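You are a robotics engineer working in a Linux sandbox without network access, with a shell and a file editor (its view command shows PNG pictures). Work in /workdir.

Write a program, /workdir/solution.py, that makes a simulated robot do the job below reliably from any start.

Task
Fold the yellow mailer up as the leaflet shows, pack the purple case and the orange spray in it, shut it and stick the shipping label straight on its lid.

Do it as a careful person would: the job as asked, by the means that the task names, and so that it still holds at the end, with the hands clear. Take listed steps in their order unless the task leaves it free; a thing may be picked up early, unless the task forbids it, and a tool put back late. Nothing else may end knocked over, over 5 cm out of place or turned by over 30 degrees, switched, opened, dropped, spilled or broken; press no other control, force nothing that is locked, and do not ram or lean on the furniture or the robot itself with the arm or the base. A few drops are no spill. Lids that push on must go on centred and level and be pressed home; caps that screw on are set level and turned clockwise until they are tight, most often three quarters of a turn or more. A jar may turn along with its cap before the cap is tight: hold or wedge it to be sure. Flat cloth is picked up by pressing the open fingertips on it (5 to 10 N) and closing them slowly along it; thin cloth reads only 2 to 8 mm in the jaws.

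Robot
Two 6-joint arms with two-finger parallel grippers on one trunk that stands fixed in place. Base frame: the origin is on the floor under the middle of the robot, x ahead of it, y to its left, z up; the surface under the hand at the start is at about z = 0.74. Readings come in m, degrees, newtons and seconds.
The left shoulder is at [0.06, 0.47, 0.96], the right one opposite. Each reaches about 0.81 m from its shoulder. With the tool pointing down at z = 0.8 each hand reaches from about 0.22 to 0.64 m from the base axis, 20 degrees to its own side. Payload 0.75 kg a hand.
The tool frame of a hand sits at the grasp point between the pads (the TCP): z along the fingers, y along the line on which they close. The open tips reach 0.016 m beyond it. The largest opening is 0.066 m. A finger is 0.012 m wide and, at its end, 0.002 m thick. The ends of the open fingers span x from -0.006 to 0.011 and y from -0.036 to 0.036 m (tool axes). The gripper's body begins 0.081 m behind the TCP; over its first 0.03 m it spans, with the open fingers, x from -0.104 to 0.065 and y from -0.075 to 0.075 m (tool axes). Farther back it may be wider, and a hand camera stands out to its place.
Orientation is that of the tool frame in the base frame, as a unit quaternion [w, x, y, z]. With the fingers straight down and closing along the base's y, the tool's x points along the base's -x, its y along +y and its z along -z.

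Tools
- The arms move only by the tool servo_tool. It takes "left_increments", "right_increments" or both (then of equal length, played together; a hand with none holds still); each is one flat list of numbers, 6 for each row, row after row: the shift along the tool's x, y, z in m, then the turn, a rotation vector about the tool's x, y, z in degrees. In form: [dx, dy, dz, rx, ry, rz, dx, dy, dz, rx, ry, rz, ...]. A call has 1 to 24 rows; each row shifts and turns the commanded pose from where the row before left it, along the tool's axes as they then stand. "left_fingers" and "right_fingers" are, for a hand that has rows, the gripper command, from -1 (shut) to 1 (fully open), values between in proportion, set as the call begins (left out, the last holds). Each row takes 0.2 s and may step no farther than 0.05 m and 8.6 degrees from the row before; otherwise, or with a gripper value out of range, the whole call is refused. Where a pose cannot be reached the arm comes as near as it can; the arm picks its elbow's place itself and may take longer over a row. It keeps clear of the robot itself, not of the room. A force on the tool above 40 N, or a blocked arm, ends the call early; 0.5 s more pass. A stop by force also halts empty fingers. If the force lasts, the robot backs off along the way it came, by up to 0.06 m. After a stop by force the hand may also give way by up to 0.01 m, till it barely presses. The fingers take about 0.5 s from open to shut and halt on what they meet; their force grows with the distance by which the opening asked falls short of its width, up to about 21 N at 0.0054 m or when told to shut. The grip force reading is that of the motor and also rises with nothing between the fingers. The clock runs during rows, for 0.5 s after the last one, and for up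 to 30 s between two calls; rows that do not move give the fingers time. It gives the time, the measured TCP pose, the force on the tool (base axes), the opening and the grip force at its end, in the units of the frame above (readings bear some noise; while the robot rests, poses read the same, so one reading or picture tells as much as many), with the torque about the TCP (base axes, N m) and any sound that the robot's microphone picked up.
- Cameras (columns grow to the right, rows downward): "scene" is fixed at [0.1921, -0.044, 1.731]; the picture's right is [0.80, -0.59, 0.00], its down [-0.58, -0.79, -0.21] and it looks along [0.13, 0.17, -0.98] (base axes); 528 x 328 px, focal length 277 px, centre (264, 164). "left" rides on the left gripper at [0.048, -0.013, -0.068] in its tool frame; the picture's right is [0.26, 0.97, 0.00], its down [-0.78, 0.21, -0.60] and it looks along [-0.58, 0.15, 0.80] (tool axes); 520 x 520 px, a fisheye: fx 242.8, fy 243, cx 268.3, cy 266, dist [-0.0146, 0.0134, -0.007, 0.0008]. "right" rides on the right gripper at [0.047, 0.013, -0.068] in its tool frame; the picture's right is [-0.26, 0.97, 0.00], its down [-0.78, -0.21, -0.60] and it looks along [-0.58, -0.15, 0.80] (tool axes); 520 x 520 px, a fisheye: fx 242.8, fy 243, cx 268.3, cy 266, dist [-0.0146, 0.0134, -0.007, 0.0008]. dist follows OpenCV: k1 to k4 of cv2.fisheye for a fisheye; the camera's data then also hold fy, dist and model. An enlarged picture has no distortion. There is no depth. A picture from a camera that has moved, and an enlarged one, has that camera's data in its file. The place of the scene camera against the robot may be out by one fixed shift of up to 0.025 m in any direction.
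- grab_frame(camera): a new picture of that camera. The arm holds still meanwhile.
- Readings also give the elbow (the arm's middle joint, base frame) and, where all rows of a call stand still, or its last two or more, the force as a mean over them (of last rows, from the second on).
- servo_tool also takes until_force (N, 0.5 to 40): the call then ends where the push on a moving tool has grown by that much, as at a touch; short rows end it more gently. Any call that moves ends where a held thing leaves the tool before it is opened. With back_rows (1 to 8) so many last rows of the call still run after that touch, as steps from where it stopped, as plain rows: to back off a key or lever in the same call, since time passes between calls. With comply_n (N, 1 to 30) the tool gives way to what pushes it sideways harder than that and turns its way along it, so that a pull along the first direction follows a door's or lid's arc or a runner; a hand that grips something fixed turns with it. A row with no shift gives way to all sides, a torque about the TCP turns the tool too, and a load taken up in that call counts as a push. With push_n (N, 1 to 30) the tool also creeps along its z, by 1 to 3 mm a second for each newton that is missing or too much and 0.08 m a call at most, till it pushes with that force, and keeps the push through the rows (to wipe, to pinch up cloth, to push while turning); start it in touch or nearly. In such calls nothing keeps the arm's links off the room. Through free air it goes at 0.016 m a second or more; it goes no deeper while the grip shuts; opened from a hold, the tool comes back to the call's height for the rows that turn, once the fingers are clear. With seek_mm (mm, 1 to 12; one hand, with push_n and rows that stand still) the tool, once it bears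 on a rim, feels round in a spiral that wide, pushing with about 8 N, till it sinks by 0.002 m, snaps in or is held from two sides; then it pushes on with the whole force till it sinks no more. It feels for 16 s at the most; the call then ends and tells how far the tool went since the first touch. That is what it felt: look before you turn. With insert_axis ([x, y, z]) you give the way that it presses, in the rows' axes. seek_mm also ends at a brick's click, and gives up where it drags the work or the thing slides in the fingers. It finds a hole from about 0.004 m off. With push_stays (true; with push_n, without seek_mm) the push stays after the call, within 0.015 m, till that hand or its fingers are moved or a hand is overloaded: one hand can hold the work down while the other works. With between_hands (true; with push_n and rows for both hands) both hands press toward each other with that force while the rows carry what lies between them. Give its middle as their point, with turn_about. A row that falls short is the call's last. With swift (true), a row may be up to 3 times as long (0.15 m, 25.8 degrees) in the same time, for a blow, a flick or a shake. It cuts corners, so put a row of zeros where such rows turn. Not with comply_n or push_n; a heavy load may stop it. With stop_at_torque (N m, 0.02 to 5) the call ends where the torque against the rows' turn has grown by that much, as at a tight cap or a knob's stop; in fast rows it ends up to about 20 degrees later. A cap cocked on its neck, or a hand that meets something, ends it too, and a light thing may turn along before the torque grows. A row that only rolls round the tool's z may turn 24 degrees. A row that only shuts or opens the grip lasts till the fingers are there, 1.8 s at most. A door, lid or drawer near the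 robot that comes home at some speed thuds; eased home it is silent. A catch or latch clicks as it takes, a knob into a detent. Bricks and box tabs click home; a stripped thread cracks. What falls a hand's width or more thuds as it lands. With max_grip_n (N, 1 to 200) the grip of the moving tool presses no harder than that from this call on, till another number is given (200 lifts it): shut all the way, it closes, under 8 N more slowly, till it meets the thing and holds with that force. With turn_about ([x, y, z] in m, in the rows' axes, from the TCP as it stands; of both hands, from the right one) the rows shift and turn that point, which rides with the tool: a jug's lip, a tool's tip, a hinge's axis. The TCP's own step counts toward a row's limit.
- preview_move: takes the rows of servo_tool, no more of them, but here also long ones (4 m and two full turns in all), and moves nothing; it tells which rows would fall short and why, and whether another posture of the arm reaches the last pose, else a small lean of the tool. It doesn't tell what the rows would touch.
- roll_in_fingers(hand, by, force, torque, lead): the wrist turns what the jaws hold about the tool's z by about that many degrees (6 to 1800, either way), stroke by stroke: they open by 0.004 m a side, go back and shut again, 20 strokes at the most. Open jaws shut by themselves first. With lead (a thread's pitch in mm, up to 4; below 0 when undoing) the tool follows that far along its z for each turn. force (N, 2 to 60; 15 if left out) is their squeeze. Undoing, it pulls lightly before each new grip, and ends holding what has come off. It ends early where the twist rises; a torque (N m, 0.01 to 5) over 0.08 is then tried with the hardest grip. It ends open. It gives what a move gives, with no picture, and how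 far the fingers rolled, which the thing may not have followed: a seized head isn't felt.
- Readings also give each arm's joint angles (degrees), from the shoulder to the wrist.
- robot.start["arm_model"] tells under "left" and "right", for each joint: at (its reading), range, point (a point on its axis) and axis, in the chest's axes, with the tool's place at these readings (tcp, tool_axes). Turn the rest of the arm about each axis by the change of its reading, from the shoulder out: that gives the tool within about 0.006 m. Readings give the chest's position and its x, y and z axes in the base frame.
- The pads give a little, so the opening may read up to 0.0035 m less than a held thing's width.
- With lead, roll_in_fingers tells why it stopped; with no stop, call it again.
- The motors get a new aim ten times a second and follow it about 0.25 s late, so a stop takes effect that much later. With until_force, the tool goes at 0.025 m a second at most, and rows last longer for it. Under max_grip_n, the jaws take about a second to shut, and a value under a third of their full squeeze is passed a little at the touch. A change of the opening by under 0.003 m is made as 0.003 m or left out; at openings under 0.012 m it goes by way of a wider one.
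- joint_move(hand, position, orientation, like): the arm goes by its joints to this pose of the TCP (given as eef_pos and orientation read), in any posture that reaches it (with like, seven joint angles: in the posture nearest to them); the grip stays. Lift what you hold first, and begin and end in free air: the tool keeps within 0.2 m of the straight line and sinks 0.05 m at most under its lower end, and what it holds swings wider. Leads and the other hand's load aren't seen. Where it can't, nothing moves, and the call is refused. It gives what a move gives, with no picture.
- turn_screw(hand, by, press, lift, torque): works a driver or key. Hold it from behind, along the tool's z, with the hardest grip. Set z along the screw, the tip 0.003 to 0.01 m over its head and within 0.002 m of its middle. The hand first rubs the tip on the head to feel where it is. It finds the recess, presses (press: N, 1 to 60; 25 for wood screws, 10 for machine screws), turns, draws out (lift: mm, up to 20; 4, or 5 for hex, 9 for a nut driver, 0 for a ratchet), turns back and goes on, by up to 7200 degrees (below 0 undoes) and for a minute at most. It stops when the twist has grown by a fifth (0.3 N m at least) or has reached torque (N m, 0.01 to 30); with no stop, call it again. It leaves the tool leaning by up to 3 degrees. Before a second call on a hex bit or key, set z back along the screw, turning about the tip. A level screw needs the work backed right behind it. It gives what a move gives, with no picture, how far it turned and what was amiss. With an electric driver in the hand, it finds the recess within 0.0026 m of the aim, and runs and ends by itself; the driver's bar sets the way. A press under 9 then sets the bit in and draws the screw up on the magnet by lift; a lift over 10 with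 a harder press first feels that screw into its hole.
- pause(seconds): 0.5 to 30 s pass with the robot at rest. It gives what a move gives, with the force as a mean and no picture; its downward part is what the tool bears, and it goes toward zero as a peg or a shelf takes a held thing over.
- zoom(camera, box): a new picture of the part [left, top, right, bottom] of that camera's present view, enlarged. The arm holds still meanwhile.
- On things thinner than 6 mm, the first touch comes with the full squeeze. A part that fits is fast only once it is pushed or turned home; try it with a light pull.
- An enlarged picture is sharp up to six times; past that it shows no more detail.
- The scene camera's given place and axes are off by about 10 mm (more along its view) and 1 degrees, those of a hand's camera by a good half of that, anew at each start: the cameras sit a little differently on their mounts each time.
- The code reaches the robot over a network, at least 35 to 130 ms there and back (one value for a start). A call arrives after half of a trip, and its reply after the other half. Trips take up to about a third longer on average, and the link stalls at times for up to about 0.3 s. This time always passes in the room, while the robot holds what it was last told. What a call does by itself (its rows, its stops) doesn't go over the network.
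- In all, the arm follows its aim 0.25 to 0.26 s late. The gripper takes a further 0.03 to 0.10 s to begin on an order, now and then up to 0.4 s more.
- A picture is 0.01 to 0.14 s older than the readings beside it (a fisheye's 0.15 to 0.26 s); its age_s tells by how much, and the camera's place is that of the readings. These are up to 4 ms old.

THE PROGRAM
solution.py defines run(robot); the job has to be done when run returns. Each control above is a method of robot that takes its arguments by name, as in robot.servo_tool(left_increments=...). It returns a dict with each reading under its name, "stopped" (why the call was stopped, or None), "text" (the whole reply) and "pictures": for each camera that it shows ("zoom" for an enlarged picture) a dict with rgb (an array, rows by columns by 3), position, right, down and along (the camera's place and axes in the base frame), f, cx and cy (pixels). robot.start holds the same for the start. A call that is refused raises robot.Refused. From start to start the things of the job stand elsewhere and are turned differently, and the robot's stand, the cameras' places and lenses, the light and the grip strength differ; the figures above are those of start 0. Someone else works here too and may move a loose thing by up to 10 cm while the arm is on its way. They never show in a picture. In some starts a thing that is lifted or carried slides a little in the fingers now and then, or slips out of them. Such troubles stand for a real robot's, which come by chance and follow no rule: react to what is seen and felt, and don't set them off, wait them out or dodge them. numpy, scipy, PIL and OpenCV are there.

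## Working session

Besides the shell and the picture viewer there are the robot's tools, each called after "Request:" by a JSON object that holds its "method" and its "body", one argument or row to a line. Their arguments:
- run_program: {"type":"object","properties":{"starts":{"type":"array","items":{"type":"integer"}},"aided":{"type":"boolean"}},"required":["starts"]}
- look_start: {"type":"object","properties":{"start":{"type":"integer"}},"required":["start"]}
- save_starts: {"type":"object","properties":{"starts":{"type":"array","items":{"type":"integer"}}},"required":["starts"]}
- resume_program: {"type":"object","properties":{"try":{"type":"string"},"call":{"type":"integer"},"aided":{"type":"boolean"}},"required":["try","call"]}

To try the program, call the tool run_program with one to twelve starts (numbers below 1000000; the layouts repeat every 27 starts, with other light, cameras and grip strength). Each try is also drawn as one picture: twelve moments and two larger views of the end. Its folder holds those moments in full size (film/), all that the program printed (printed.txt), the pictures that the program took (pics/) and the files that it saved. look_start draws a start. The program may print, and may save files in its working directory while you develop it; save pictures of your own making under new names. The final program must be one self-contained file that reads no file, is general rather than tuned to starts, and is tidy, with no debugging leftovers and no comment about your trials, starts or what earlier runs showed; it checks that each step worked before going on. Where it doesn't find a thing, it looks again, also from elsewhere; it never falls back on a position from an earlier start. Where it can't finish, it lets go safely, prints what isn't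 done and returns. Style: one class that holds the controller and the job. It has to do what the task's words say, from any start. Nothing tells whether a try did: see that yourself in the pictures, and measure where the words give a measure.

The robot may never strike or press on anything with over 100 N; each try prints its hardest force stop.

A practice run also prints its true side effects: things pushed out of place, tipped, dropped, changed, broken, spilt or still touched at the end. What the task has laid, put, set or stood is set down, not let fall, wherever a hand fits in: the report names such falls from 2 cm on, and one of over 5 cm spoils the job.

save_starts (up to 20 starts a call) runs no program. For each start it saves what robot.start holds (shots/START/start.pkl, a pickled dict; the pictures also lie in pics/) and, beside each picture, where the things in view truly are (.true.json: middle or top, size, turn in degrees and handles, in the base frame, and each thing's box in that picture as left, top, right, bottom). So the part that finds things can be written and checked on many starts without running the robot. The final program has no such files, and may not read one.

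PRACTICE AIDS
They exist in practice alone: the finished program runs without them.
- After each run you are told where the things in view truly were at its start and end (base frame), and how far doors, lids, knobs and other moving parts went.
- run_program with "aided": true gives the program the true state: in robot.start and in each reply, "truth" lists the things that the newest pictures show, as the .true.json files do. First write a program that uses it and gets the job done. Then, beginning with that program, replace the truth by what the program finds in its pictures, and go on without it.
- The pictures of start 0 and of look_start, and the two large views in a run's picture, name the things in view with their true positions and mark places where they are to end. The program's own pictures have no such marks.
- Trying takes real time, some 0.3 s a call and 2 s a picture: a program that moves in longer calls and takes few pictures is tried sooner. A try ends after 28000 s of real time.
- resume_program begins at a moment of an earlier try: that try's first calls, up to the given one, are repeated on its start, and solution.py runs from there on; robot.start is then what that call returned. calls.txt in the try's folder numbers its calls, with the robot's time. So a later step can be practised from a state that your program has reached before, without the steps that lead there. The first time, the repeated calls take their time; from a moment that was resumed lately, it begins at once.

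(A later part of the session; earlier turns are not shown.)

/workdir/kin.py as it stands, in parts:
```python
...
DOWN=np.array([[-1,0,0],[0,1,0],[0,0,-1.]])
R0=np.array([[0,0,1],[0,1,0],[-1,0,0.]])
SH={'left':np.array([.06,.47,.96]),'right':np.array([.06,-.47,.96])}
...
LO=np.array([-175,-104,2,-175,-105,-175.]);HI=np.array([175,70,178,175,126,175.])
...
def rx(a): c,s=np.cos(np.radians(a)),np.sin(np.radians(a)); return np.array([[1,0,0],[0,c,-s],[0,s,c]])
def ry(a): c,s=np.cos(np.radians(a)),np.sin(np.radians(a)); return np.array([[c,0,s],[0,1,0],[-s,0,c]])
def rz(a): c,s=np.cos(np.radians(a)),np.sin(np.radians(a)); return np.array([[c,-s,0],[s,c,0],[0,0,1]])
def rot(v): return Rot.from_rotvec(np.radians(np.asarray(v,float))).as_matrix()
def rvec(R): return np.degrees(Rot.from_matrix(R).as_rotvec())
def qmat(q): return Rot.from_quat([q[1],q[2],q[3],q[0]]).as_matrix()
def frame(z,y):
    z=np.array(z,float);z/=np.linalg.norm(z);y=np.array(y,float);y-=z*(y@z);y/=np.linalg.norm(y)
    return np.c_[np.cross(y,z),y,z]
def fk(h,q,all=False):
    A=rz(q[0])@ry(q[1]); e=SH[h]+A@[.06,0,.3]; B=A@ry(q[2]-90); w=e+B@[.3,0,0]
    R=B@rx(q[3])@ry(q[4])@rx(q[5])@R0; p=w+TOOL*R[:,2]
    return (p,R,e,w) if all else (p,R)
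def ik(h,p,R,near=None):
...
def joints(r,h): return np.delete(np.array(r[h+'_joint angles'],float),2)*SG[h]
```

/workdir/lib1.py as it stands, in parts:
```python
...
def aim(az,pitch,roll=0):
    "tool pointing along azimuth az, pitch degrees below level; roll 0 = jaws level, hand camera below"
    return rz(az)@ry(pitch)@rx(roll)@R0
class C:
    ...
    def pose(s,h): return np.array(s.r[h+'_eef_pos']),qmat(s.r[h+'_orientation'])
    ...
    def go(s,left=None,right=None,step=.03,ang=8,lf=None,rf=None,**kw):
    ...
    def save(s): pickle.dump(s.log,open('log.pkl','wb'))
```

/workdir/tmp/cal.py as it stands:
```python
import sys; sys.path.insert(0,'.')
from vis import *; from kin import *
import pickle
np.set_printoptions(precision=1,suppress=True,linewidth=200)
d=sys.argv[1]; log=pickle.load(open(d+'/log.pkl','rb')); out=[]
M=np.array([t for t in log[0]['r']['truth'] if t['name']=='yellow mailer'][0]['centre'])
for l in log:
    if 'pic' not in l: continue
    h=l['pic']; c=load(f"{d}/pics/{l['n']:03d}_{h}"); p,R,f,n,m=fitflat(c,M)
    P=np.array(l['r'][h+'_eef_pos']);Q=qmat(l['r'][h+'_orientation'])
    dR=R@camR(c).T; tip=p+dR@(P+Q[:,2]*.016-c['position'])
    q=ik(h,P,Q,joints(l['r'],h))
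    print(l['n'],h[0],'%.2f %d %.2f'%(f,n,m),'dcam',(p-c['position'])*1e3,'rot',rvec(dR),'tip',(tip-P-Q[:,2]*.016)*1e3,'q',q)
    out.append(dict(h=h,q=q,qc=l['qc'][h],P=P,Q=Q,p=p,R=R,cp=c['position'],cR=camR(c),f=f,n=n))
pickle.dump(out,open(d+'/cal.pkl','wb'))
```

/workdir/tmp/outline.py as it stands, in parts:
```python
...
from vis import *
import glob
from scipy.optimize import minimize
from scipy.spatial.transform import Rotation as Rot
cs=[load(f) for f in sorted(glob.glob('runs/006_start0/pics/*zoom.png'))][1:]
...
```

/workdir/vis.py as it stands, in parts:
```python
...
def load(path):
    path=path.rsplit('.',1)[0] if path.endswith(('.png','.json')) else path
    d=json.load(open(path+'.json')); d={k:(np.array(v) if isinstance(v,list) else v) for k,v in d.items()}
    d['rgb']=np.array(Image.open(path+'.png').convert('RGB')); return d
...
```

```bash
cd /workdir; python3 - <<'E'
s=open('tmp/cal.py').read()
s=s.replace("for l in log:","import glob\nfiles=sorted(glob.glob(d+'/pics/*.png'))[3:]\nfor l in log:").replace("""load(f"{d}/pics/{l['n']:03d}_{h}")""","load(files.pop(0))")
open('tmp/cal.py','w').write(s)
E
time python3 tmp/cal.py runs/007_start0
```

```text
3 r 0.99 1039 0.22 dcam [ 2.8 -6.3  1.7] rot [ 0.6 -2.6  0.9] tip [ 3.4 -6.2  1.6] q [  42.4   30.1   94.6   43.9   47.1 -107.4]
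5 r 0.98 847 0.23 dcam [-9.7  0.4  4.2] rot [ 1.1 -2.5  2. ] tip [-7.6  4.   7.6] q [56.2 45.4 54.2 -3.4 68.1 23. ]
7 r 0.99 957 0.19 dcam [-11.5   5.4   8.1] rot [ 0.6 -2.5  1.8] tip [-7.6  7.9 10.4] q [ 62.9  33.4  79.5  -2.1  43.1 100.4]
9 r 0.99 849 0.18 dcam [-9.2  0.7  5. ] rot [ 1.1 -3.   1.2] tip [-5.6  3.4  8.1] q [56.7 46.2 53.1 12.6 65.3 42.1]
11 r 0.99 948 0.23 dcam [-11.4   6.7   7. ] rot [ 0.7 -2.2  2.2] tip [-7.9  9.9  9. ] q [64.7 31.5 84.8 -8.3 48.5 95.7]
13 r 0.99 823 0.19 dcam [-9.9 -1.5  3.6] rot [ 1.2 -3.1  1.4] tip [-7.3  1.4  7.7] q [56.1 36.7 68.9 10.  51.4 26.2]
15 r 0.99 892 0.19 dcam [-6.8 -5.6  0.6] rot [ 0.2 -3.5  0.3] tip [-3.7 -5.1  3.6] q [ 48.5  22.1 105.3  53.8  35.6 -26.3]
17 r 1.00 857 0.22 dcam [-1.8 -2.4  4.6] rot [ 2.  -1.7  1.8] tip [-1.4  0.3  6.7] q [ 62.4  53.7  33.6   3.8  87.5 -43.2]
19 r 0.98 674 0.19 dcam [ 0.4 -0.9  5.8] rot [ 1.9 -1.5  1.8] tip [0.6 0.9 7.1] q [ 62.3  56.6  31.2   3.5  84.6 -71.7]
21 r 1.00 647 0.19 dcam [ 2.2 -6.6 -0.4] rot [ 0.7 -2.7  0.7] tip [ 2.7 -6.4 -0.1] q [ 47.1  28.9  93.5  52.1  48.3 -96.7]
23 r 0.99 1093 0.23 dcam [-1.  -2.   5.9] rot [ 1.3 -1.9  2.2] tip [-0.9 -0.1  7.5] q [ 50.7  33.1  74.8   1.5  60.  -64.8]
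25 r 0.95 606 0.17 dcam [-6.  -2.9  4.1] rot [ 1.1 -2.4  2.2] tip [-7.  -0.5  7.2] q [ 58.9  40.6  64.2  -5.7  44.5 -26.6]
27 r 1.00 764 0.19 dcam [-10.7  -1.5   2.5] rot [ 1.1 -2.1  2.7] tip [-12.1   2.5   6.2] q [ 62.4  39.7  78.  -26.2  31.8  24.9]
29 r 1.00 988 0.22 dcam [-0.6 -3.2  4.1] rot [ 1.8 -2.1  1.8] tip [-0.5 -1.1  6.4] q [ 57.7  31.6  85.7  11.9  49.6 -53.5]
31 r 1.00 1013 0.23 dcam [-0.3 -2.6  6. ] rot [ 1.2 -2.2  2. ] tip [-0.5 -1.4  7.4] q [ 51.5  31.8  76.8   6.4  49.1 -76.2]
33 r 0.95 734 0.19 dcam [-15.    2.7   4.4] rot [ 0.5 -2.8  2. ] tip [-13.    6.1   8.5] q [ 57.1  39.4  76.9 -16.1  27.7  76.8]
35 r 0.99 906 0.19 dcam [-5.1 -3.1  3.8] rot [ 1.6 -2.4  1.8] tip [-4.6 -0.2  7.1] q [ 57.2  49.1  50.5   3.8  63.6 -22. ]
37 r 0.99 827 0.20 dcam [-3.  -4.4  3.9] rot [ 1.3 -2.6  1.9] tip [-3.2 -2.3  6.8] q [ 51.9  25.   94.6  11.2  35.2 -47.8]
39 r 0.95 835 0.22 dcam [-9.8 -2.6  2.3] rot [ 1.5 -2.6  2. ] tip [-9.9  0.8  6.8] q [64.4 30.8 91.  -3.8 23.9 20.6]
41 r 0.99 775 0.21 dcam [-8.7  1.2  5.2] rot [ 0.5 -3.2  1.2] tip [-4.8  3.   8.3] q [45.8 35.9 69.6 16.7 61.1 29.4]
43 r 0.99 795 0.20 dcam [ 1.9 -5.2  6.1] rot [ 0.2 -2.6  1.3] tip [ 2.3 -5.5  5.5] q [  51.1   33.5   92.7   42.2   21.8 -131.9]
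45 r 0.99 837 0.23 dcam [ 4.  -0.5  7.1] rot [ 0.8 -2.   1.7] tip [ 4.8 -0.8  6.3] q [  49.5   32.6   87.7   23.2   46.3 -128.2]
47 r 0.98 842 0.21 dcam [-5.5 -6.3 -0.7] rot [ 0.5 -3.3  0.1] tip [-3.  -5.9  1.9] q [ 43.1  42.5  73.5  50.4  48.8 -39.5]
49 r 0.99 1064 0.24 dcam [-8.1 -0.8  4.7] rot [ 0.7 -3.3  0.8] tip [-3.8  0.8  7.7] q [54.5 35.6 84.9 31.6 42.2 30.6]
52 l 0.99 1062 0.18 dcam [ 3.7 -4.5 11.6] rot [ 1.6 -0.8 -2.9] tip [ 1.  -1.8  9.5] q [-37.9   9.6 121.1 -28.7  23.9 135.7]
54 l 0.97 1108 0.21 dcam [-1.2  8.   7.7] rot [ 2.1 -0.8 -2.6] tip [-2.3  8.1  6.9] q [-40.2   2.6 124.1 -11.3  38.3   9.3]
56 l 0.97 903 0.27 dcam [-1.6  5.4 10.4] rot [ 1.9 -1.1 -2.4] tip [-0.6  6.2 10.8] q [-48.2  24.2  99.8  -0.4  54.8 -16.5]
58 l 0.92 730 0.22 dcam [-1.1  7.7 -0.6] rot [ 1.8 -0.4 -3.4] tip [-6.2  7.8 -3.2] q [-27.2  27.9 106.5 -64.7  53.7  81.7]
60 l 1.00 963 0.18 dcam [ 6.6  1.6 12.1] rot [ 2.3 -1.5 -1.7] tip [6.7 4.6 9.6] q [-42.2  28.6  80.4  -6.6  63.8  68.6]
62 l 0.99 754 0.25 dcam [-0.5  5.8  5.4] rot [ 1.3 -0.4 -3.4] tip [-4.5  4.5  4. ] q [-37.2  13.1 127.4 -52.3  21.6  75.9]
64 l 1.00 870 0.20 dcam [ 5.6  4.5 11.3] rot [ 1.6 -1.3 -2.3] tip [ 5.   5.7 10.1] q [-53.5  18.  102.3  -2.8  49.6  36.2]
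66 l 0.98 842 0.20 dcam [-6.1  5.1  7.6] rot [ 2.3 -0.9 -2.3] tip [-5.2  6.   8.1] q [-38.8  18.4 101.1  -4.6  50.4 -25.3]
68 l 1.00 1191 0.26 dcam [7.6 2.5 8.3] rot [ 1.8 -0.7 -3. ] tip [4.4 5.1 5.7] q [-35.4   5.7 125.2 -30.6  41.2 102.8]
70 l 0.98 850 0.23 dcam [-7.9  8.   3.4] rot [ 1.3 -0.3 -3.5] tip [-10.7   6.5   2.4] q [-38.   13.8 124.2 -60.2  32.4  29.2]
72 l 0.97 659 0.21 dcam [ 2.8 -5.9 11.6] rot [ 1.  -0.9 -3. ] tip [ 1.  -2.9 10.1] q [-50.7  15.5 116.9 -28.1  25.2 141.4]
74 l 0.98 780 0.22 dcam [-5.7  3.3  8.8] rot [ 2.5 -0.9 -2. ] tip [-4.1  5.3  9.9] q [-37.4  23.4  91.2  -2.7  63.7 -32.2]
76 l 0.91 928 0.26 dcam [-6.   7.4  3.5] rot [ 1.1 -0.4 -3.6] tip [-9.6  5.2  2.7] q [-43.1  15.7 124.4 -66.3  24.1  50.1]
78 l 1.00 1082 0.23 dcam [-8.2  5.4  6.2] rot [ 1.8 -1.  -2.5] tip [-7.2  5.7  6.8] q [-49.2  17.8 101.7 -15.3  45.2 -47.8]
80 l 0.95 810 0.26 dcam [-14.4   1.5   2.5] rot [ 0.4 -0.3 -4. ] tip [-16.5  -2.8   2.6] q [ -34.5   13.   135.3 -116.3   26.4   58.3]
82 l 0.99 1205 0.23 dcam [-7.5  7.9  3.6] rot [ 1.7 -0.4 -3.3] tip [-9.2  8.   2.7] q [-37.6  15.3 115.2 -47.   43.2   1.7]
84 l 0.95 919 0.20 dcam [3.5 5.2 9.3] rot [ 2.2 -1.3 -2.1] tip [3.  7.3 7.5] q [-44.1  35.   80.8 -12.7  59.1  36.5]
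86 l 0.99 1106 0.23 dcam [-5.8  8.4  5. ] rot [ 1.8 -0.6 -3.3] tip [-7.4  8.4  4.1] q [-41.6  17.3 114.3 -39.2  40.7   4.6]
88 l 0.95 974 0.23 dcam [-13.3  -0.6   4. ] rot [ 1.8 -0.5 -3. ] tip [-12.2  -1.3   4.8] q [-39.4  18.1 113.4  -9.6  22.4 -64.9]
90 l 1.00 765 0.18 dcam [-7.   7.7  0.8] rot [ 1.7 -0.  -3.6] tip [-11.3   6.5  -1.3] q [-19.6  17.4 121.8 -67.8  48.9  57.1]
92 l 0.99 853 0.21 dcam [3.5 5.  7. ] rot [ 1.6 -0.7 -3. ] tip [0.1 5.5 5. ] q [-41.9  10.1 121.3 -31.9  28.7  73.5]
94 l 0.97 849 0.22 dcam [-2.6  5.6  7.6] rot [ 2.2 -1.  -2.3] tip [-4.   4.9  6.6] q [-42.5  14.2 109.4  -0.3  25.4  13.7]
96 l 0.99 905 0.19 dcam [7.8 1.  9.5] rot [ 2.  -1.2 -2.3] tip [6.4 4.2 6.7] q [-42.   25.5  93.7 -19.   54.2  91.2]
98 l 0.98 886 0.22 dcam [-9.  -3.6  9.4] rot [ 1.4 -1.4 -2.1] tip [-5.4 -2.4 11.1] q [ -57.    27.4   91.3    0.8   60.3 -107.5]
real	0m4.382s
user	0m4.431s
sys	0m0.128s
```

```bash
cd /workdir; cat > tmp/cal2.py <<'E'
import sys; sys.path.insert(0,'.')
from vis import *; from kin import *
import pickle
np.set_printoptions(precision=2,suppress=True,linewidth=200)
D=pickle.load(open(sys.argv[1]+'/cal.pkl','rb'))
def axes(h,q):
    A=rz(q[0]); B=A@ry(q[1]+q[2]-90); C=B@rx(q[3]); p,R,e,w=fk(h,q,True)
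    return np.array([[0,0,1],A[:,1],A[:,1],B[:,0],C[:,1],R[:,2]]),np.array([SH[h],SH[h],e,w,w,w])
def grav(h,q):
    p,R,e,w=fk(h,q,True); ax,pt=axes(h,q); t=np.zeros(6)
    for m,c,n in[(.8,SH[h]+(e-SH[h])*.68,2),(.32,e+(w-e)*.35,3),(.41,e+(w-e)*.84,4),(.115,w+R[:,2]*.046,5),(.25,w+R[:,2]*.11,6),(.42,w+R[:,2]*.1-R[:,0]*.03,6),(.17,w+R[:,2]*.15,6)]:
        for j in range(n): t[j]+=ax[j]@np.cross(c-pt[j],[0,0,-9.81*m])
    return t
for h in SH:
    d=[x for x in D if x['h']==h]
    cm=np.mean([x['Q'].T@(x['cp']-x['P']) for x in d],0); print(h,'cam',cm*1e3)
    G=np.array([grav(h,x['q']) for x in d]); print(G.min(0),G.max(0))
    for name,use in[('off+cam',[0,1]),('+sag',[0,1,2]),('+lash',[0,1,3]),('+sag+lash',[0,1,2,3]),('+scale',[0,1,4]),('+base',[0,1,5]),('+dir',[0,1,6]),('sag+base',[0,1,2,5]),('all',[0,1,2,3,4,5,6])]:
        def res(v,raw=False):
            a=np.zeros((7,6)); a[use]=v.reshape(-1,6); o=[]
            for x,g in zip(d,G):
                q=x['q']+a[0]+a[2]*g+a[3]*np.tanh(g/.03)+a[4]*x['q']/100+a[6]*np.tanh((x['qc']-x['q'])/.2)
                p,R=fk(h,q); p=SH[h]+rot(a[5,3:])@(p-SH[h])+a[5,:3]*1e-3; R=rot(a[5,3:])@R
                cp=p+R@(x['Q'].T@(x['cp']-x['P'])+a[1,:3]*1e-3); cR=R@rot(a[1,3:])@x['Q'].T@x['cR']
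                o.append(np.r_[(cp-x['p'])*1e3,rvec(cR@x['R'].T)*3])
            return np.array(o) if raw else np.r_[np.ravel(o),v*.1]
        r=least_squares(res,np.zeros(6*len(use)),loss='soft_l1'); o=res(r.x,True)
        print(name,'rms',o.std(0)/[1,1,1,3,3,3]); print(r.x.reshape(-1,6))
E
python3 tmp/cal2.py runs/007_start0
```

```text
left cam [ 47.78 -12.64 -66.89]
[ 0.    5.31  2.89 -0.11 -0.54 -0.09] [0.   8.78 4.1  0.54 0.61 0.06]
off+cam rms [0.72 0.42 0.46 0.21 0.11 0.07]
[[-1.05  0.4  -0.91  2.76  1.03  0.32]
 [ 5.35  3.83 -9.27 -0.13  0.24 -0.61]]
+sag rms [0.55 0.43 0.44 0.2  0.11 0.07]
[[-1.01  0.4   0.01  2.72  1.11  0.84]
 [ 5.31  3.32 -8.75 -0.15  0.25 -1.04]
 [ 0.   -0.01 -0.26 -0.03  0.17  1.02]]
+lash rms [0.71 0.42 0.47 0.21 0.12 0.06]
[[-1.05  0.2  -0.45  2.77  1.03  0.37]
 [ 5.35  3.8  -9.28 -0.13  0.26 -0.64]
 [ 0.    0.2  -0.45 -0.02 -0.01  0.05]]
+sag+lash rms [0.55 0.43 0.44 0.2  0.11 0.07]
[[-1.01  0.2   0.01  2.72  1.11  0.86]
 [ 5.31  3.3  -8.74 -0.15  0.25 -1.06]
 [ 0.   -0.01 -0.27  0.09  0.21  2.7 ]
 [-0.    0.2   0.01 -0.03 -0.01 -0.11]]
+scale rms [0.29 0.31 0.36 0.19 0.1  0.13]
[[-1.57  0.51 -1.42  2.67  1.07  0.88]
 [ 5.38  3.48 -9.69 -0.17  0.23 -1.06]
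 [-1.26 -0.08  0.39 -0.02 -0.07 -0.11]]
+base rms [0.29 0.23 0.3  0.06 0.05 0.04]
[[-0.52 -1.19 -0.08  3.08  0.77  1.84]
 [ 5.1   2.34 -8.56 -0.16  0.15 -2.18]
 [ 2.48 -2.7   0.69  0.44  1.05 -0.52]]
+dir rms [0.64 0.4  0.43 0.22 0.11 0.08]
[[-1.08  0.41 -0.92  2.73  1.07  0.24]
 [ 5.36  4.02 -9.28 -0.15  0.24 -0.49]
 [-0.07  0.    0.03 -0.02 -0.05 -0.04]]
sag+base rms [0.3  0.23 0.29 0.06 0.05 0.04]
[[-0.53 -1.37  0.06  3.09  0.79  1.86]
 [ 5.11  2.29 -8.55 -0.15  0.16 -2.22]
 [ 0.    0.01 -0.03 -0.07  0.06 -0.  ]
 [ 2.66 -2.68  0.44  0.47  1.08 -0.52]]
all rms [0.22 0.2  0.25 0.06 0.05 0.06]
[[-0.61 -0.47 -0.22  2.98  0.81  1.55]
 [ 5.17  2.61 -8.78 -0.16  0.16 -1.88]
 [-0.   -0.06  0.02 -0.06  0.06  0.57]
 [-0.   -0.47 -0.22  0.01 -0.02 -0.02]
 [-0.37  0.76  0.08  0.02 -0.01 -0.03]
 [ 2.07 -2.01  0.77  0.62  1.19 -0.61]
 [-0.02 -0.01 -0.02 -0.09 -0.01 -0.01]]
right cam [ 47.83  13.64 -69.21]
[ 0.    7.52  3.69 -0.56 -0.07 -0.08] [ 0.   10.52  4.61  0.21  0.65  0.07]
off+cam rms [0.44 0.64 0.32 0.15 0.11 0.08]
[[ 0.74 -0.28  0.57 -0.93 -2.16 -1.96]
 [ 5.87  2.49 -6.94  0.17 -0.73  0.81]]
+sag rms [0.37 0.59 0.36 0.14 0.1  0.07]
[[ 0.74 -0.37 -0.21 -0.96 -2.26 -2.07]
 [ 5.7   2.73 -6.47  0.13 -0.78  0.99]
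 [-0.    0.    0.21  0.22  0.37 -1.13]]
+lash rms [0.4  0.62 0.34 0.15 0.11 0.09]
[[ 0.74 -0.15  0.29 -0.94 -2.26 -1.81]
 [ 5.87  2.4  -6.79  0.15 -0.76  0.69]
 [ 0.   -0.15  0.29  0.02  0.13 -0.05]]
+sag+lash rms [0.36 0.58 0.36 0.14 0.1  0.07]
[[ 0.74 -0.18 -0.11 -0.97 -2.28 -2.05]
 [ 5.7   2.7  -6.47  0.13 -0.78  0.96]
 [ 0.   -0.    0.21  0.25  0.3  -1.24]
 [ 0.   -0.18 -0.11 -0.01  0.04  0.01]]
+scale rms [0.34 0.48 0.41 0.16 0.08 0.08]
[[ 0.89 -0.01  1.26 -0.94 -2.14 -1.76]
 [ 5.82  2.36 -7.3   0.16 -0.75  0.64]
 [-0.26 -0.74 -0.8  -0.12 -0.23  0.02]]
+base rms [0.3  0.34 0.23 0.07 0.04 0.04]
[[ 0.14 -0.25 -0.14 -0.75 -1.85 -1.37]
 [ 5.92  1.41 -8.05  0.06 -0.68 -0.21]
 [-4.82  0.73 -1.15 -0.36  0.1   0.14]]
+dir rms [0.4  0.6  0.35 0.14 0.11 0.08]
[[ 0.74 -0.27  0.57 -0.92 -2.2  -2.05]
 [ 5.85  2.56 -7.11  0.17 -0.73  0.91]
 [-0.02 -0.01 -0.05 -0.03 -0.07 -0.01]]
sag+base rms [0.3  0.34 0.24 0.07 0.04 0.04]
[[ 0.14 -0.21 -0.37 -0.78 -1.86 -1.39]
 [ 5.91  1.45 -8.08  0.05 -0.68 -0.19]
 [-0.   -0.01  0.05 -0.09 -0.01 -0.03]
 [-4.85  0.69 -1.   -0.44  0.17  0.14]]
all rms [0.2  0.29 0.2  0.07 0.04 0.05]
[[ 0.3   0.23 -0.32 -0.71 -1.93 -1.28]
 [ 5.96  1.36 -8.59  0.05 -0.67 -0.3 ]
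 [ 0.   -0.08  0.07 -0.23 -0.05 -0.15]
 [ 0.    0.23 -0.32  0.01  0.02  0.02]
 [-0.56  0.47  0.05 -0.13  0.04 -0.02]
 [-4.97  0.19 -0.39 -0.47  0.13  0.3 ]
 [ 0.    0.01 -0.01 -0.02 -0.    0.02]]
```

```bash
cd /workdir
cat > e.py <<'E'
def run(robot):
    c=C(robot)
    try:
        for PL,PR in[(((.33,.2,.9),aim(-60,60)),((.33,-.05,.9),aim(70,50))),(((.3,.35,.9),aim(-20,80)),((.3,-.3,.92),aim(20,80)))]:
            c.go(left=[PL],right=[PR])
            q0=dict(c.qc); d=0
            for st in [3,3,.3,.3,.3,.3,0,0,-.3,-.3,-.3,-.3,-.3,-.3,-.3,-.3,-.3,-3,-3,-.3,-.3,0,0,.5,.5,.5,.5,.5,.5]:
                d+=st
                c.go(**{h:[fk(h,q0[h]+d*np.array([-1 if h=='right' else 1,-1,1,1,1,1]))] for h in SH},step=.01,ang=2)
                print('%4.1f'%st,*[np.round(ik(h,*c.pose(h),c.qc[h])-c.qc[h],2) for h in SH],c.r['right_ft_force'])
            print(c.qc)
    finally: c.save()
E
cat kin.py lib1.py e.py > solution.py
```

```text
(no output)
```

Request:
{"method": "run_program", "body": {
  "starts": [0]
}}

```text
start 0: the program ran to its end; ended at 60 s after 60 calls; force stops 0; side effects: none; picture: runs/008_start0/film.png
truly, at the start (base frame, m): yellow mailer middle [0.3, 0.076, 0.749], turned -90.0 degrees; purple case middle [0.306, 0.376, 0.759], turned -174.0 degrees; yellow mailer inside top [0.304, 0.076, 0.751], turned -90.0 degrees; orange spray middle [0.539, 0.348, 0.765], turned -96.0 degrees; shipping label middle [0.41, -0.236, 0.823], turned -90.0 degrees; yellow mailer right back ear middle [0.389, -0.035, 0.749], turned to 0.0 degrees (shut 90.0, open 0.0); yellow mailer right outer wall middle [0.3, -0.044, 0.749], turned to 0.0 degrees (shut 90.0, open 0.0); yellow mailer right wall top middle [0.3, -0.079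, 0.749], turned to -0.0 degrees (shut 90.0, open 0.0); yellow mailer right inner wall middle [0.3, -0.113, 0.749], turned to -0.0 degrees (shut 90.0, open 0.0); yellow mailer back wall middle [0.391, 0.076, 0.749], turned to -0.0 degrees (shut 90.0, open 0.0); packing board middle [0.392, 0.076, 0.744], turned -90.0 degrees; yellow mailer right lid wing middle [0.48, -0.024, 0.749], turned to 0.0 degrees (shut 90.0, open 0.0); yellow mailer right front ear middle [0.211, -0.035, 0.749], turned to -0.0 degrees (shut 90.0, open 0.0); yellow mailer lid middle [0.479, 0.076, 0.749], turned to 0.0 degrees (shut 90.0, open 0.0); yellow mailer front wall middle [0.21, 0.076, 0.749], turned to 0.0 degrees (shut 90.0, open 0.0); label feeder middle [0.453, -0.236, 0.785], turned -90.0 degrees
truly, at the end (base frame, m): yellow mailer middle [0.3, 0.076, 0.749], turned -90.0 degrees; purple case middle [0.306, 0.376, 0.759], turned -174.0 degrees; yellow mailer inside top [0.304, 0.076, 0.751], turned -90.0 degrees; orange spray middle [0.539, 0.348, 0.765], turned -96.0 degrees; shipping label middle [0.41, -0.236, 0.823], turned -90.0 degrees; yellow mailer left inner wall middle [0.3, 0.265, 0.749], turned to -0.0 degrees (shut 90.0, open 0.0); yellow mailer left wall top middle [0.3, 0.231, 0.749], turned to -0.0 degrees (shut 90.0, open 0.0); yellow mailer left outer wall middle [0.3, 0.196, 0.749], turned to 0.0 degrees (shut 90.0, open 0.0); label feeder middle [0.453, -0.236, 0.785], turned -90.0 degrees; yellow mailer left front ear middle [0.211, 0.187, 0.749], turned to -0.0 degrees (shut 90.0, open 0.0); yellow mailer left back ear middle [0.389, 0.187, 0.749], turned to 0.0 degrees (shut 90.0, open 0.0); yellow mailer right inner wall middle [0.3, -0.113, 0.749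], turned to -0.0 degrees (shut 90.0, open 0.0); yellow mailer right wall top middle [0.3, -0.079, 0.749], turned to -0.0 degrees (shut 90.0, open 0.0); yellow mailer left lid wing middle [0.48, 0.176, 0.749], turned to 0.0 degrees (shut 90.0, open 0.0); yellow mailer right outer wall middle [0.3, -0.044, 0.749], turned to 0.0 degrees (shut 90.0, open 0.0); yellow mailer right front ear middle [0.211, -0.035, 0.749], turned to -0.0 degrees (shut 90.0, open 0.0)
truly, parts that move: yellow mailer right back ear turns from 90 (shut) to 0 (open) degrees: 0 at the start, 0 to 0 on the way, 0 at the end; yellow mailer right outer wall turns from 90 (shut) to 0 (open) degrees: 0 at the start, 0 to 0 on the way, 0 at the end; yellow mailer right wall top turns from 90 (shut) to 0 (open) degrees: -0 at the start, -0 to -0 on the way, -0 at the end; yellow mailer right inner wall turns from 90 (shut) to 0 (open) degrees: -0 at the start, -0 to -0 on the way, -0 at the end; yellow mailer back wall turns from 90 (shut) to 0 (open) degrees: -0 at the start, -0 to -0 on the way, -0 at the end; yellow mailer right lid wing turns from 90 (shut) to 0 (open) degrees: 0 at the start, 0 to 0 on the way, 0 at the end; yellow mailer right front ear turns from 90 (shut) to 0 (open) degrees: -0 at the start, -0 to -0 on the way, -0 at the end; yellow mailer lid turns from 90 (shut) to 0 (open) degrees: 0 at the start, 0 to 0 on the way, 0 at the end
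 -0.28 -0.23  0.02] [ 0.23  0.26 -0.21  0.25 -0.47 -0.29] [9.0, 6.2, -1.9]
 0.0 [-0.03  0.55 -0.45 -0.28 -0.25  0.06] [-0.07  0.08  0.02  0.57 -0.52 -0.42] [7.5, 6.1, 0.2]
 0.0 [-0.03  0.52 -0.4  -0.28 -0.27  0.07] [-0.07  0.05  0.07  0.57 -0.54 -0.42] [7.4, 5.6, -1.2]
-0.3 [-0.02  0.27 -0.13  0.18  0.08 -0.13] [-0.36 -0.26  0.38  0.87 -0.23 -0.34] [1.5, 0.6, -2.8]
-0.3 [0.11 0.05 0.14 0.11 0.17 0.2 ] [-0.45 -0.5   0.56  0.87 -0.11 -0.48] [0.0, -0.3, -2.7]
-0.3 [ 0.11 -0.27  0.46  0.1   0.23 -0.1 ] [-0.24 -0.79  0.62  0.66  0.1  -0.1 ] [-6.8, -5.2, -2.0]
-0.3 [ 0.45 -0.66  0.41 -0.07  0.42  0.29] [-0.45 -1.15  0.9   0.79 -0.32 -0.43] [-4.0, -4.8, -0.8]
-0.3 [ 0.27 -0.81  0.65  0.04  0.05  0.06] [-0.39 -1.05  0.79  0.84 -0.16 -0.45] [-4.7, -3.8, -1.1]
-0.3 [ 0.18 -0.85  0.61  0.06  0.06  0.12] [-0.34 -1.32  0.92  0.77 -0.07 -0.52] [-8.0, -5.4, -0.5]
-0.3 [-0.15 -0.74  0.33  0.34  0.34 -0.18] [-0.13 -1.3   0.98  0.49 -0.26 -0.1 ] [-7.4, -5.7, -1.2]
-0.3 [ 0.05 -0.69  0.47  0.3  -0.08 -0.39] [-0.36 -1.22  0.85  0.82 -0.16 -0.55] [-8.0, -5.1, 0.0]
-0.3 [ 0.28 -0.76  0.33  0.15  0.35  0.1 ] [-0.22 -1.2   0.91  0.61 -0.23 -0.36] [-7.5, -6.1, -0.6]
-3.0 [ 0.19 -0.73  0.58  0.21  0.05 -0.05] [-0.5  -1.05  0.79  0.86 -0.18 -0.54] [-7.3, -5.0, 0.4]
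-3.0 [ 0.09 -0.69  0.64  0.25 -0.08  0.08] [-0.46 -1.32  0.8   0.73 -0.   -0.42] [-8.0, -6.3, -0.1]
-0.3 [-0.04 -0.48  0.38  0.56 -0.03 -0.62] [-0.36 -1.2   0.78  0.8   0.15 -0.31] [-7.3, -5.7, 0.3]
-0.3 [ 0.05 -0.64  0.5   0.17  0.12 -0.22] [-0.25 -1.14  0.69  0.52  0.34 -0.31] [-6.9, -6.6, -0.6]
 0.0 [ 0.01 -0.44  0.42  0.19 -0.   -0.27] [-0.23 -1.14  0.66  0.44  0.27 -0.25] [-5.9, -7.2, 0.2]
 0.0 [-0.02 -0.38  0.34  0.2   0.02 -0.3 ] [-0.18 -1.07  0.55  0.43  0.32 -0.19] [-6.3, -6.3, -0.7]
 0.5 [-0.17  0.06 -0.13 -0.27 -0.52  0.  ] [-0.01 -0.56  0.05  0.58 -0.22 -0.56] [1.6, 2.5, 1.1]
 0.5 [-0.14  0.51 -0.11 -0.32 -0.61 -0.28] [-0.28  0.01 -0.2   0.74 -0.39 -0.91] [6.1, 6.5, -1.1]
 0.5 [-0.33  0.6  -0.25  0.21 -0.4  -0.44] [ 0.12  0.43 -0.26  0.22 -0.35 -0.33] [8.4, 7.5, -1.2]
 0.5 [-0.29  0.68 -0.18  0.02 -0.59 -0.47] [-0.15  0.45 -0.32  0.5  -0.48 -0.63] [8.6, 7.9, -1.6]
 0.5 [-0.12  0.51 -0.23 -0.16 -0.27 -0.04] [-0.11  0.26 -0.02  0.57 -0.69 -0.65] [9.4, 7.3, -2.6]
 0.5 [-0.07  0.59 -0.38 -0.24 -0.1  -0.14] [ 0.11  0.06 -0.01  0.17 -0.52 -0.33] [8.9, 6.7, -1.7]
{'left': array([-26.6362, -14.8305, 139.1067,   2.7198,  46.7228,  -7.7914]), 'right': array([ 36.4232, -12.098 , 131.9381,  -2.933 ,  51.5678,  20.407 ])}
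```

```bash
cd /workdir; d=$(ls -d runs/* | tail -1); head -32 $d/printed.txt
```

```text
 3.0 [-0.25  1.23 -0.44  0.31 -0.52 -0.5 ] [ 0.22  0.96 -0.04  0.55 -0.54 -0.72] [7.6, 9.8, -4.1]
 3.0 [ 0.02  0.86 -0.1  -0.31 -0.3   0.32] [ 0.21  0.94 -0.26  0.74 -0.22 -0.83] [7.5, 9.4, -4.2]
 0.3 [-0.21  0.64 -0.17  0.25 -0.5  -0.45] [ 0.1   0.93 -0.16  0.76 -0.03 -1.08] [8.2, 8.8, -3.5]
 0.3 [-0.18  0.65 -0.24  0.47 -0.34 -0.43] [-0.03  0.97 -0.17  0.79 -0.14 -0.95] [6.4, 7.4, -5.8]
 0.3 [-0.12  0.78 -0.32  0.49 -0.31 -0.56] [ 0.27  1.06 -0.33  0.4  -0.28 -0.19] [7.6, 9.0, -4.5]
 0.3 [ 0.02  0.95 -0.37  0.05 -0.36  0.19] [ 0.25  0.99 -0.39  0.03 -0.05 -0.3 ] [7.5, 9.9, -4.3]
 0.0 [ 0.02  0.97 -0.4   0.11 -0.25  0.12] [ 0.19  0.79 -0.1   0.44 -0.04 -0.72] [7.8, 8.1, -3.8]
 0.0 [ 0.04  0.95 -0.35  0.09 -0.27  0.17] [ 0.19  0.77 -0.07  0.46 -0.05 -0.73] [8.4, 8.6, -2.6]
-0.3 [-0.13  0.68 -0.08  0.91  0.11 -0.89] [-0.06  0.39  0.34  0.36  0.03 -0.12] [2.8, 2.4, -3.3]
-0.3 [-0.12  0.33  0.28  1.19 -0.   -0.77] [-0.19  0.07  0.56  0.47  0.08  0.07] [-4.2, -3.4, -4.4]
-0.3 [ 0.15  0.02  0.55  0.65  0.18 -0.09] [-0.   -0.22  0.84  0.85 -0.27 -0.55] [-1.8, -4.8, -1.2]
-0.3 [ 0.06 -0.21  0.53  0.47  0.09 -0.07] [ 0.01 -0.52  0.78  0.27 -0.17 -0.06] [-5.4, -7.4, -2.0]
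-0.3 [ 0.01 -0.52  0.27  0.96  0.38 -0.68] [-0.16 -0.78  0.67  1.   -0.08 -0.76] [-6.5, -8.5, 2.3]
-0.3 [ 0.15 -0.66  0.45  0.62  0.16 -0.43] [-0.18 -0.98  0.74  1.14 -0.22 -0.94] [-4.7, -7.6, 1.5]
-0.3 [ 0.11 -0.6   0.31  0.74  0.49 -0.34] [-0.27 -1.    0.65  0.79 -0.04 -0.71] [-7.1, -9.7, 0.6]
-0.3 [ 0.19 -0.71  0.51  0.6   0.2  -0.19] [-0.24 -0.99  0.46  0.19  0.38  0.  ] [-5.4, -8.3, 0.3]
-0.3 [-0.04 -0.43  0.38  1.02  0.24 -0.63] [-0.22 -1.05  0.79  0.95  0.16 -0.68] [-7.0, -8.9, 1.4]
-3.0 [ 0.08 -0.67  0.45  0.79  0.37 -0.31] [-0.29 -1.05  0.77  0.84  0.25 -0.59] [-6.2, -10.1, 2.1]
-3.0 [-0.01 -0.38  0.31  1.07  0.09 -0.58] [-0.32 -1.01  0.46  0.02  0.39  0.21] [-5.5, -9.3, 1.7]
-0.3 [ 0.06 -0.54  0.44  0.86 -0.17 -0.57] [-0.23 -0.96  0.56  0.32  0.2  -0.1 ] [-5.4, -9.1, 1.9]
-0.3 [ 0.13 -0.44  0.58  0.43 -0.17 -0.09] [-0.1  -1.07  0.75  0.27 -0.    0.12] [-4.4, -9.4, 3.3]
 0.0 [ 0.15 -0.45  0.61  0.06 -0.27  0.27] [-0.12 -1.02  0.65  0.38  0.09 -0.15] [-5.0, -9.1, 2.2]
 0.0 [ 0.14 -0.43  0.53  0.12 -0.22  0.2 ] [-0.12 -1.01  0.59  0.26  0.13 -0.02] [-4.3, -7.9, 1.8]
 0.5 [-0.36  0.06 -0.03  1.33 -0.46 -1.41] [ 0.07 -0.45  0.01  0.56  0.09 -0.91] [0.9, 1.3, 1.0]
 0.5 [-0.32  0.56 -0.46  1.02 -0.35 -1.17] [-0.04  0.05 -0.2   1.04 -0.22 -1.29] [3.8, 6.0, 0.7]
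 0.5 [-0.4   1.01 -0.25  0.81 -0.7  -0.78] [-0.02  0.53 -0.32  0.83 -0.03 -0.94] [5.3, 7.9, -2.3]
 0.5 [-0.2   1.17 -0.41  0.37 -0.28 -0.48] [ 0.24  1.05 -0.29 -0.9  -0.19  0.61] [7.8, 9.0, -5.9]
 0.5 [-0.27  0.89 -0.18  0.43 -0.56 -0.58] [ 0.14  0.95 -0.02  0.9  -0.48 -1.24] [6.8, 10.6, -4.9]
 0.5 [ 0.03  0.91 -0.44  0.27 -0.09  0.16] [ 0.16  1.    0.05  1.22 -0.66 -1.38] [6.3, 10.3, -6.1]
{'left': array([-38.9258,  -2.2223, 131.1151, -23.5433,  25.528 ,  41.0004]), 'right': array([ 52.039 ,  14.1787, 112.9503,  39.079 ,  18.6641, -49.157 ])}
 3.0 [-0.13  0.25 -0.06 -0.18 -0.5  -0.46] [ 0.01  0.19 -0.09  0.51 -0.48 -0.88] [9.2, 7.2, -2.3]
 3.0 [-0.06  0.14 -0.17 -0.07 -0.01 -0.24] [-0.02  0.29 -0.22  0.49 -0.38 -0.54] [8.8, 5.2, -1.9]
```

```bash
cd /workdir; python3 - <<'E'
from kin import *
import pickle
np.set_printoptions(precision=2,suppress=True,linewidth=200)
log=pickle.load(open('runs/008_start0/log.pkl','rb'))
for l in log[1:30]:
    print(*[joints(l['r'],h)-l['qc'][h] for h in SH],(fk('right',joints(l['r'],'right'))[0]-l['r']['right_eef_pos'])*1e3)
E
```

```text
[-0.27  1.32 -0.62  0.44 -0.43 -0.7 ] [ 0.16  1.02 -0.15  0.52 -0.46 -0.74] [0.53 0.11 0.02]
[-0.07  0.92 -0.22 -0.06 -0.23 -0.  ] [ 0.26  0.92 -0.25  0.52 -0.26 -0.54] [-0.15 -0.02 -0.02]
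[-0.17  0.72 -0.32  0.14 -0.43 -0.3 ] [ 0.16  1.02 -0.25  0.42 -0.16 -0.74] [ 0.47  0.24 -0.35]
[-0.17  0.72 -0.42  0.44 -0.23 -0.4 ] [-0.04  1.02 -0.25  0.62 -0.16 -0.74] [ 0.51  0.08 -0.05]
[-0.17  0.82 -0.42  0.84 -0.33 -0.9 ] [ 0.26  1.12 -0.35  0.32 -0.26 -0.24] [ 0.05 -0.09 -0.45]
[ 0.03  1.02 -0.52  0.14 -0.23  0.2 ] [ 0.26  1.02 -0.45  0.12  0.04 -0.44] [-0.15  0.38  0.16]
[ 0.03  1.02 -0.52  0.14 -0.23  0.2 ] [ 0.26  0.82 -0.15  0.32  0.04 -0.54] [-0.51  0.37 -0.1 ]
[ 0.03  1.02 -0.42  0.14 -0.23  0.2 ] [ 0.26  0.82 -0.15  0.32  0.04 -0.44] [-0.41  0.47 -0.1 ]
[-0.07  0.72 -0.12  0.94  0.07 -0.8 ] [-0.04  0.52  0.15  0.12  0.24  0.06] [-0.03  0.5  -0.23]
[-0.07  0.42  0.18  1.14  0.07 -0.6 ] [-0.24  0.22  0.45  0.32  0.24  0.06] [ 0.17 -0.07 -0.75]
[ 0.13  0.12  0.48  0.84  0.27 -0.3 ] [-0.04 -0.18  0.65  0.52 -0.06 -0.24] [0.4  0.22 0.39]
[ 0.03 -0.18  0.38  0.64  0.17 -0.4 ] [ 0.06 -0.48  0.65  0.22 -0.06 -0.04] [-0.16  0.7   0.33]
[ 0.03 -0.48  0.08  1.04  0.47 -0.7 ] [-0.14 -0.78  0.65  1.02  0.04 -0.84] [-0.4   0.17  0.05]
[ 0.23 -0.58  0.38  0.64  0.17 -0.3 ] [-0.14 -0.88  0.65  0.92 -0.26 -0.74] [ 0.24  0.28 -0.41]
[ 0.03 -0.58  0.18  1.04  0.47 -0.7 ] [-0.24 -0.88  0.55  0.52  0.04 -0.44] [-0.02  0.21 -0.58]
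[ 0.13 -0.68  0.48  0.64  0.17 -0.3 ] [-0.24 -0.88  0.35  0.02  0.34  0.06] [ 0.58  0.25 -0.3 ]
[-0.07 -0.38  0.28  1.04  0.27 -0.6 ] [-0.24 -0.98  0.65  0.82  0.34 -0.64] [ 0.08  0.28 -0.03]
[ 0.03 -0.58  0.38  0.94  0.27 -0.4 ] [-0.34 -0.98  0.65  1.02  0.34 -0.84] [0.41 0.34 0.12]
[-0.07 -0.28  0.18  1.34  0.17 -0.8 ] [-0.34 -0.88  0.35 -0.38  0.44  0.56] [ 0.45  0.02 -0.67]
[ 0.03 -0.38  0.28  1.14 -0.13 -0.9 ] [-0.24 -0.88  0.45 -0.08  0.24  0.16] [ 0.44  0.08 -0.26]
[ 0.13 -0.38  0.48  0.54 -0.03 -0.1 ] [-0.14 -0.98  0.55  0.22  0.24  0.06] [0.26 0.46 0.13]
[ 0.13 -0.38  0.38  0.44 -0.03 -0.  ] [-0.14 -0.88  0.45  0.12  0.24  0.06] [ 0.37  0.47 -0.26]
[ 0.13 -0.38  0.38  0.44 -0.03 -0.  ] [-0.14 -0.88  0.45  0.12  0.24  0.06] [ 0.27  0.27 -0.46]
[-0.37  0.12 -0.12  1.34 -0.33 -1.4 ] [ 0.06 -0.38 -0.05  0.42  0.04 -0.74] [ 0.4   0.12 -0.27]
[-0.37  0.62 -0.62  1.34 -0.23 -1.4 ] [-0.04  0.12 -0.35  0.82 -0.16 -1.14] [0.37 0.41 0.12]
[-0.37  1.12 -0.42  0.84 -0.63 -0.7 ] [-0.04  0.62 -0.45  0.62  0.04 -0.84] [ 0.37  0.21 -0.21]
[-0.17  1.22 -0.52  0.54 -0.23 -0.7 ] [ 0.16  1.12 -0.35 -0.48 -0.26  0.06] [0.83 0.25 0.12]
[-0.17  0.92 -0.32  0.24 -0.53 -0.3 ] [ 0.16  1.02 -0.05  0.92 -0.56 -1.24] [ 0.16  0.28 -0.26]
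[ 0.03  0.92 -0.52  0.44 -0.13 -0.  ] [ 0.16  1.12 -0.15  1.02 -0.46 -1.14] [ 0.1   0.54 -0.18]
```

```bash
cd /workdir
cat > tmp/cal3.py <<'E'
import sys; sys.path.insert(0,'.')
from vis import *; from kin import *
import pickle
np.set_printoptions(precision=2,suppress=True,linewidth=200)
D=pickle.load(open(sys.argv[1]+'/cal.pkl','rb')); out={}
for h in SH:
    d=[x for x in D if x['h']==h]
    sig=np.array([[2]*6,[6,6,6,.6,.6,.6],[4,4,4,.7,.7,.7]])
    def res(v,raw=False):
        a=v.reshape(3,6); o=[]
        for x in d:
            p,R=fk(h,x['q']+a[0]); p=SH[h]+rot(a[2,3:])@(p-SH[h])+a[2,:3]*1e-3; R=rot(a[2,3:])@R
            cp=p+R@(x['Q'].T@(x['cp']-x['P'])+a[1,:3]*1e-3); cR=R@rot(a[1,3:])@x['Q'].T@x['cR']
            o.append(np.r_[(cp-x['p'])*1e3/.4,rvec(cR@x['R'].T)/.1])
        return np.array(o) if raw else np.r_[np.ravel(o),v/sig.ravel()]
    r=least_squares(res,np.zeros(18)); out[h]=r.x.reshape(3,6); print(out[h],res(r.x,True).std(0))
pickle.dump(out,open(sys.argv[2],'wb'))
E
python3 tmp/cal3.py runs/007_start0 cal0.pkl
cat > lib2.py <<'E'
import json, pickle, os
np.set_printoptions(precision=4,suppress=True,linewidth=200)
TIP=np.array([0,0,.016])
def aim(az,pitch,roll=0):
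    "tool pointing along azimuth az, pitch degrees below level; roll 0 = jaws level, hand camera below"
    return rz(az)@ry(pitch)@rx(roll)@R0
class C:
    def __init__(s,robot,cal='/workdir/cal0.pkl',resume=None):
        s.robot=robot; s.r=robot.start; s.log=[]; s.n=0; s.cal=pickle.load(open(cal,'rb'))
        s.qc={h:ik(h,*s.read(h),joints(s.r,h)) for h in SH}
        s.qd=dict(s.qc); s.dir={h:np.zeros(6) for h in SH}; s.trim={h:np.zeros(6) for h in SH}; s.T={}
        if resume:
            l=[l for l in pickle.load(open(f'/workdir/runs/{resume[0]}/log.pkl','rb')) if l['n']==resume[1]][0]
            s.n=l['n']; s.qc,s.qd,s.dir,s.trim=l['state']
    def read(s,h): return np.array(s.r[h+'_eef_pos']),qmat(s.r[h+'_orientation'])
    def true(s,h,q):
        a=s.cal[h]; p,R=fk(h,q+a[0]); B=rot(a[2,3:]); R=B@R
        return SH[h]+B@(p-SH[h])+a[2,:3]*1e-3+R@TIP,R
    def solve(s,h,p,R,near):
        a=s.cal[h]; B=rot(a[2,3:]); q=ik(h,SH[h]+B.T@(p-R@TIP-a[2,:3]*1e-3-SH[h]),B.T@R,near+a[0])
        if q is None or (q-a[0]<LO+2).any() or (q-a[0]>HI-2).any(): raise RuntimeError(f'unreachable {h} {p} {q}')
        return q-a[0]
    def q(s,h): return ik(h,*s.read(h),joints(s.r,h))
    def now(s,h): return s.true(h,s.q(h))
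    def want(s,h): return s.true(h,s.qd[h])
    def lead(s,h,q,d):
        w=fk(h,q,True)[3]-SH[h]; r=np.hypot(w[0],w[1])
        return np.array([.2,.05+1.85*r,.45,.2,.22,.2])*d-np.array([0,.1,.08,0,0,0])
    def plan(s,h,way,step,ang):
        p,R=s.want(h); q=s.qd[h]; out=[]
        for P,Q in way:
            P=p if P is None else np.array(P,float); Q=R if Q is None else Q
            w=rvec(R.T@Q); n=int(max(1,np.ceil(np.linalg.norm(P-p)/step-1e-6),np.ceil(np.linalg.norm(w)/ang-1e-6)))
            for i in range(1,n+1): q=s.solve(h,p+(P-p)*i/n,R@rot(w*i/n),q); out.append(q)
            p,R=P,Q
        return out
    def go(s,left=None,right=None,step=.025,ang=6,lf=None,rf=None,**kw):
        Q={h:s.plan(h,w,step,ang) for h,w in(('left',left),('right',right)) if w}
        n=max(len(v) for v in Q.values())
        for v in Q.values(): v+=[v[-1]]*(n-len(v))
        for i in range(0,n,24):
            a={}
            for h,v in Q.items():
                rows=[]
                for q in v[i:i+24]:
                    s.dir[h]=np.clip(s.dir[h]+(q-s.qd[h])/.15,-1,1); s.qd[h]=q
                    qc=q+s.lead(h,q,s.dir[h])+s.trim[h]; p,R=fk(h,s.qc[h]); P,W=fk(h,qc); s.qc[h]=qc
                    rows+=[*map(float,R.T@(P-p)),*map(float,rvec(R.T@W))]
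                a[h+'_increments']=rows
            if lf is not None: a['left_fingers']=lf
            if rf is not None: a['right_fingers']=rf
            s.r=s.robot.servo_tool(**a,**kw); s.note()
            if s.r['stopped']: print('STOP',s.r['stopped']); raise RuntimeError('stop')
        return s.r
    def note(s,**k):
        s.n+=1; s.log.append(dict(n=s.n,state=(dict(s.qc),dict(s.qd),dict(s.dir),dict(s.trim)),r={k:v for k,v in s.r.items() if k!='pictures'},**k))
        s.T.update({t['name'].replace('yellow mailer ',''):t for t in s.r.get('truth',[])})
    def show(s,tag='',hands=('left','right')):
        for h in hands:
            p,R=s.now(h); q,Q=s.want(h)
            print(s.n,tag,h[0],np.round(p*1e3,1),'err',np.round((p-q)*1e3,1),'F',s.r[h+'_ft_force'],'op',s.r[h+'_opening'],'J',np.round(s.q(h)).astype(int),'dJ',np.round(s.q(h)-s.qc[h],1))
    def pic(s,cam,box=None):
        s.r=s.robot.grab_frame(camera=cam) if box is None else s.robot.zoom(camera=cam,box=box) 
        pic=s.r['pictures'][cam if box is None else 'zoom']
        if 'left_eef_pos' not in s.r: s.r={**s.log[-1]['r'],**s.r} if s.log else {**s.robot.start,**s.r}
        s.note(pic=pic,cam=cam); return pic
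    def angles(s,tag=''):
        T={t['name'].replace('yellow mailer ',''):t for t in s.r.get('truth',[])}; m=T.get('yellow mailer')
        print(s.n,tag,m and (m['centre'],m['yaw']+90,m['tilt']),{k.replace('right ','R').replace('left ','L').replace(' wall',''):t['now'] for k,t in T.items() if abs(t.get('now',0))>.5})
    def save(s): pickle.dump(s.log,open('log.pkl','wb'))
def run(robot):
    c=C(robot,resume=globals().get('RESUME'))
    try: main(c)
    except RuntimeError as e: print('ERR',e)
    finally: c.save()
E
cat > e.py <<'E'
def main(c):
    cam=c.r['pictures']['scene']
    c.go(left=[((.33,.45,1.0),DOWN)],right=[((.33,-.35,1.0),DOWN)]); c.show()
    P=np.array([.33,.08,.92]); v=P-cam['position']; v/=np.linalg.norm(v)
    z=np.array([.45,-.9,0]); z-=v*(z@v)
    def box(p,w):
        q=(p-cam['position'])@np.c_[cam['right'],cam['down'],cam['along']]; u=cam['cx']+cam['f']*q[0]/q[2]; t=cam['cy']+cam['f']*q[1]/q[2]
        return [int(u-w),int(t-w*.62),int(u+w),int(t+w*.62)]
    R=frame(z,np.cross(z,v))
    for k,(r,f) in enumerate([(0,1),(0,-1),(90,-1),(180,-1)]):
        c.go(left=[(P,R@rz(r*.99))],lf=f); c.go(left=[(None,None)]*3); c.show('',['left'])
        c.pic('scene',box(P-R[:,2]*.06,44)); c.pic('scene',box(P-R[:,2]*.12,80))
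        if k<2: c.pic('left'); c.pic('left',[150,170,390,300])
E
cat kin.py lib2.py e.py > solution.py
```

```text
[[-0.93 -1.17 -0.08  3.09  0.77 -0.25]
 [ 5.43  4.25 -8.58 -0.16  0.15 -0.1 ]
 [ 2.51 -2.64  0.66  0.42  1.05 -0.11]] [0.73 0.59 0.76 0.58 0.52 0.44]
[[ 0.24 -0.21 -0.14 -0.75 -1.86 -1.49]
 [ 5.9   1.53 -8.05  0.05 -0.68 -0.1 ]
 [-4.87  0.77 -0.97 -0.34  0.09  0.03]] [0.75 0.87 0.57 0.68 0.35 0.41]
```

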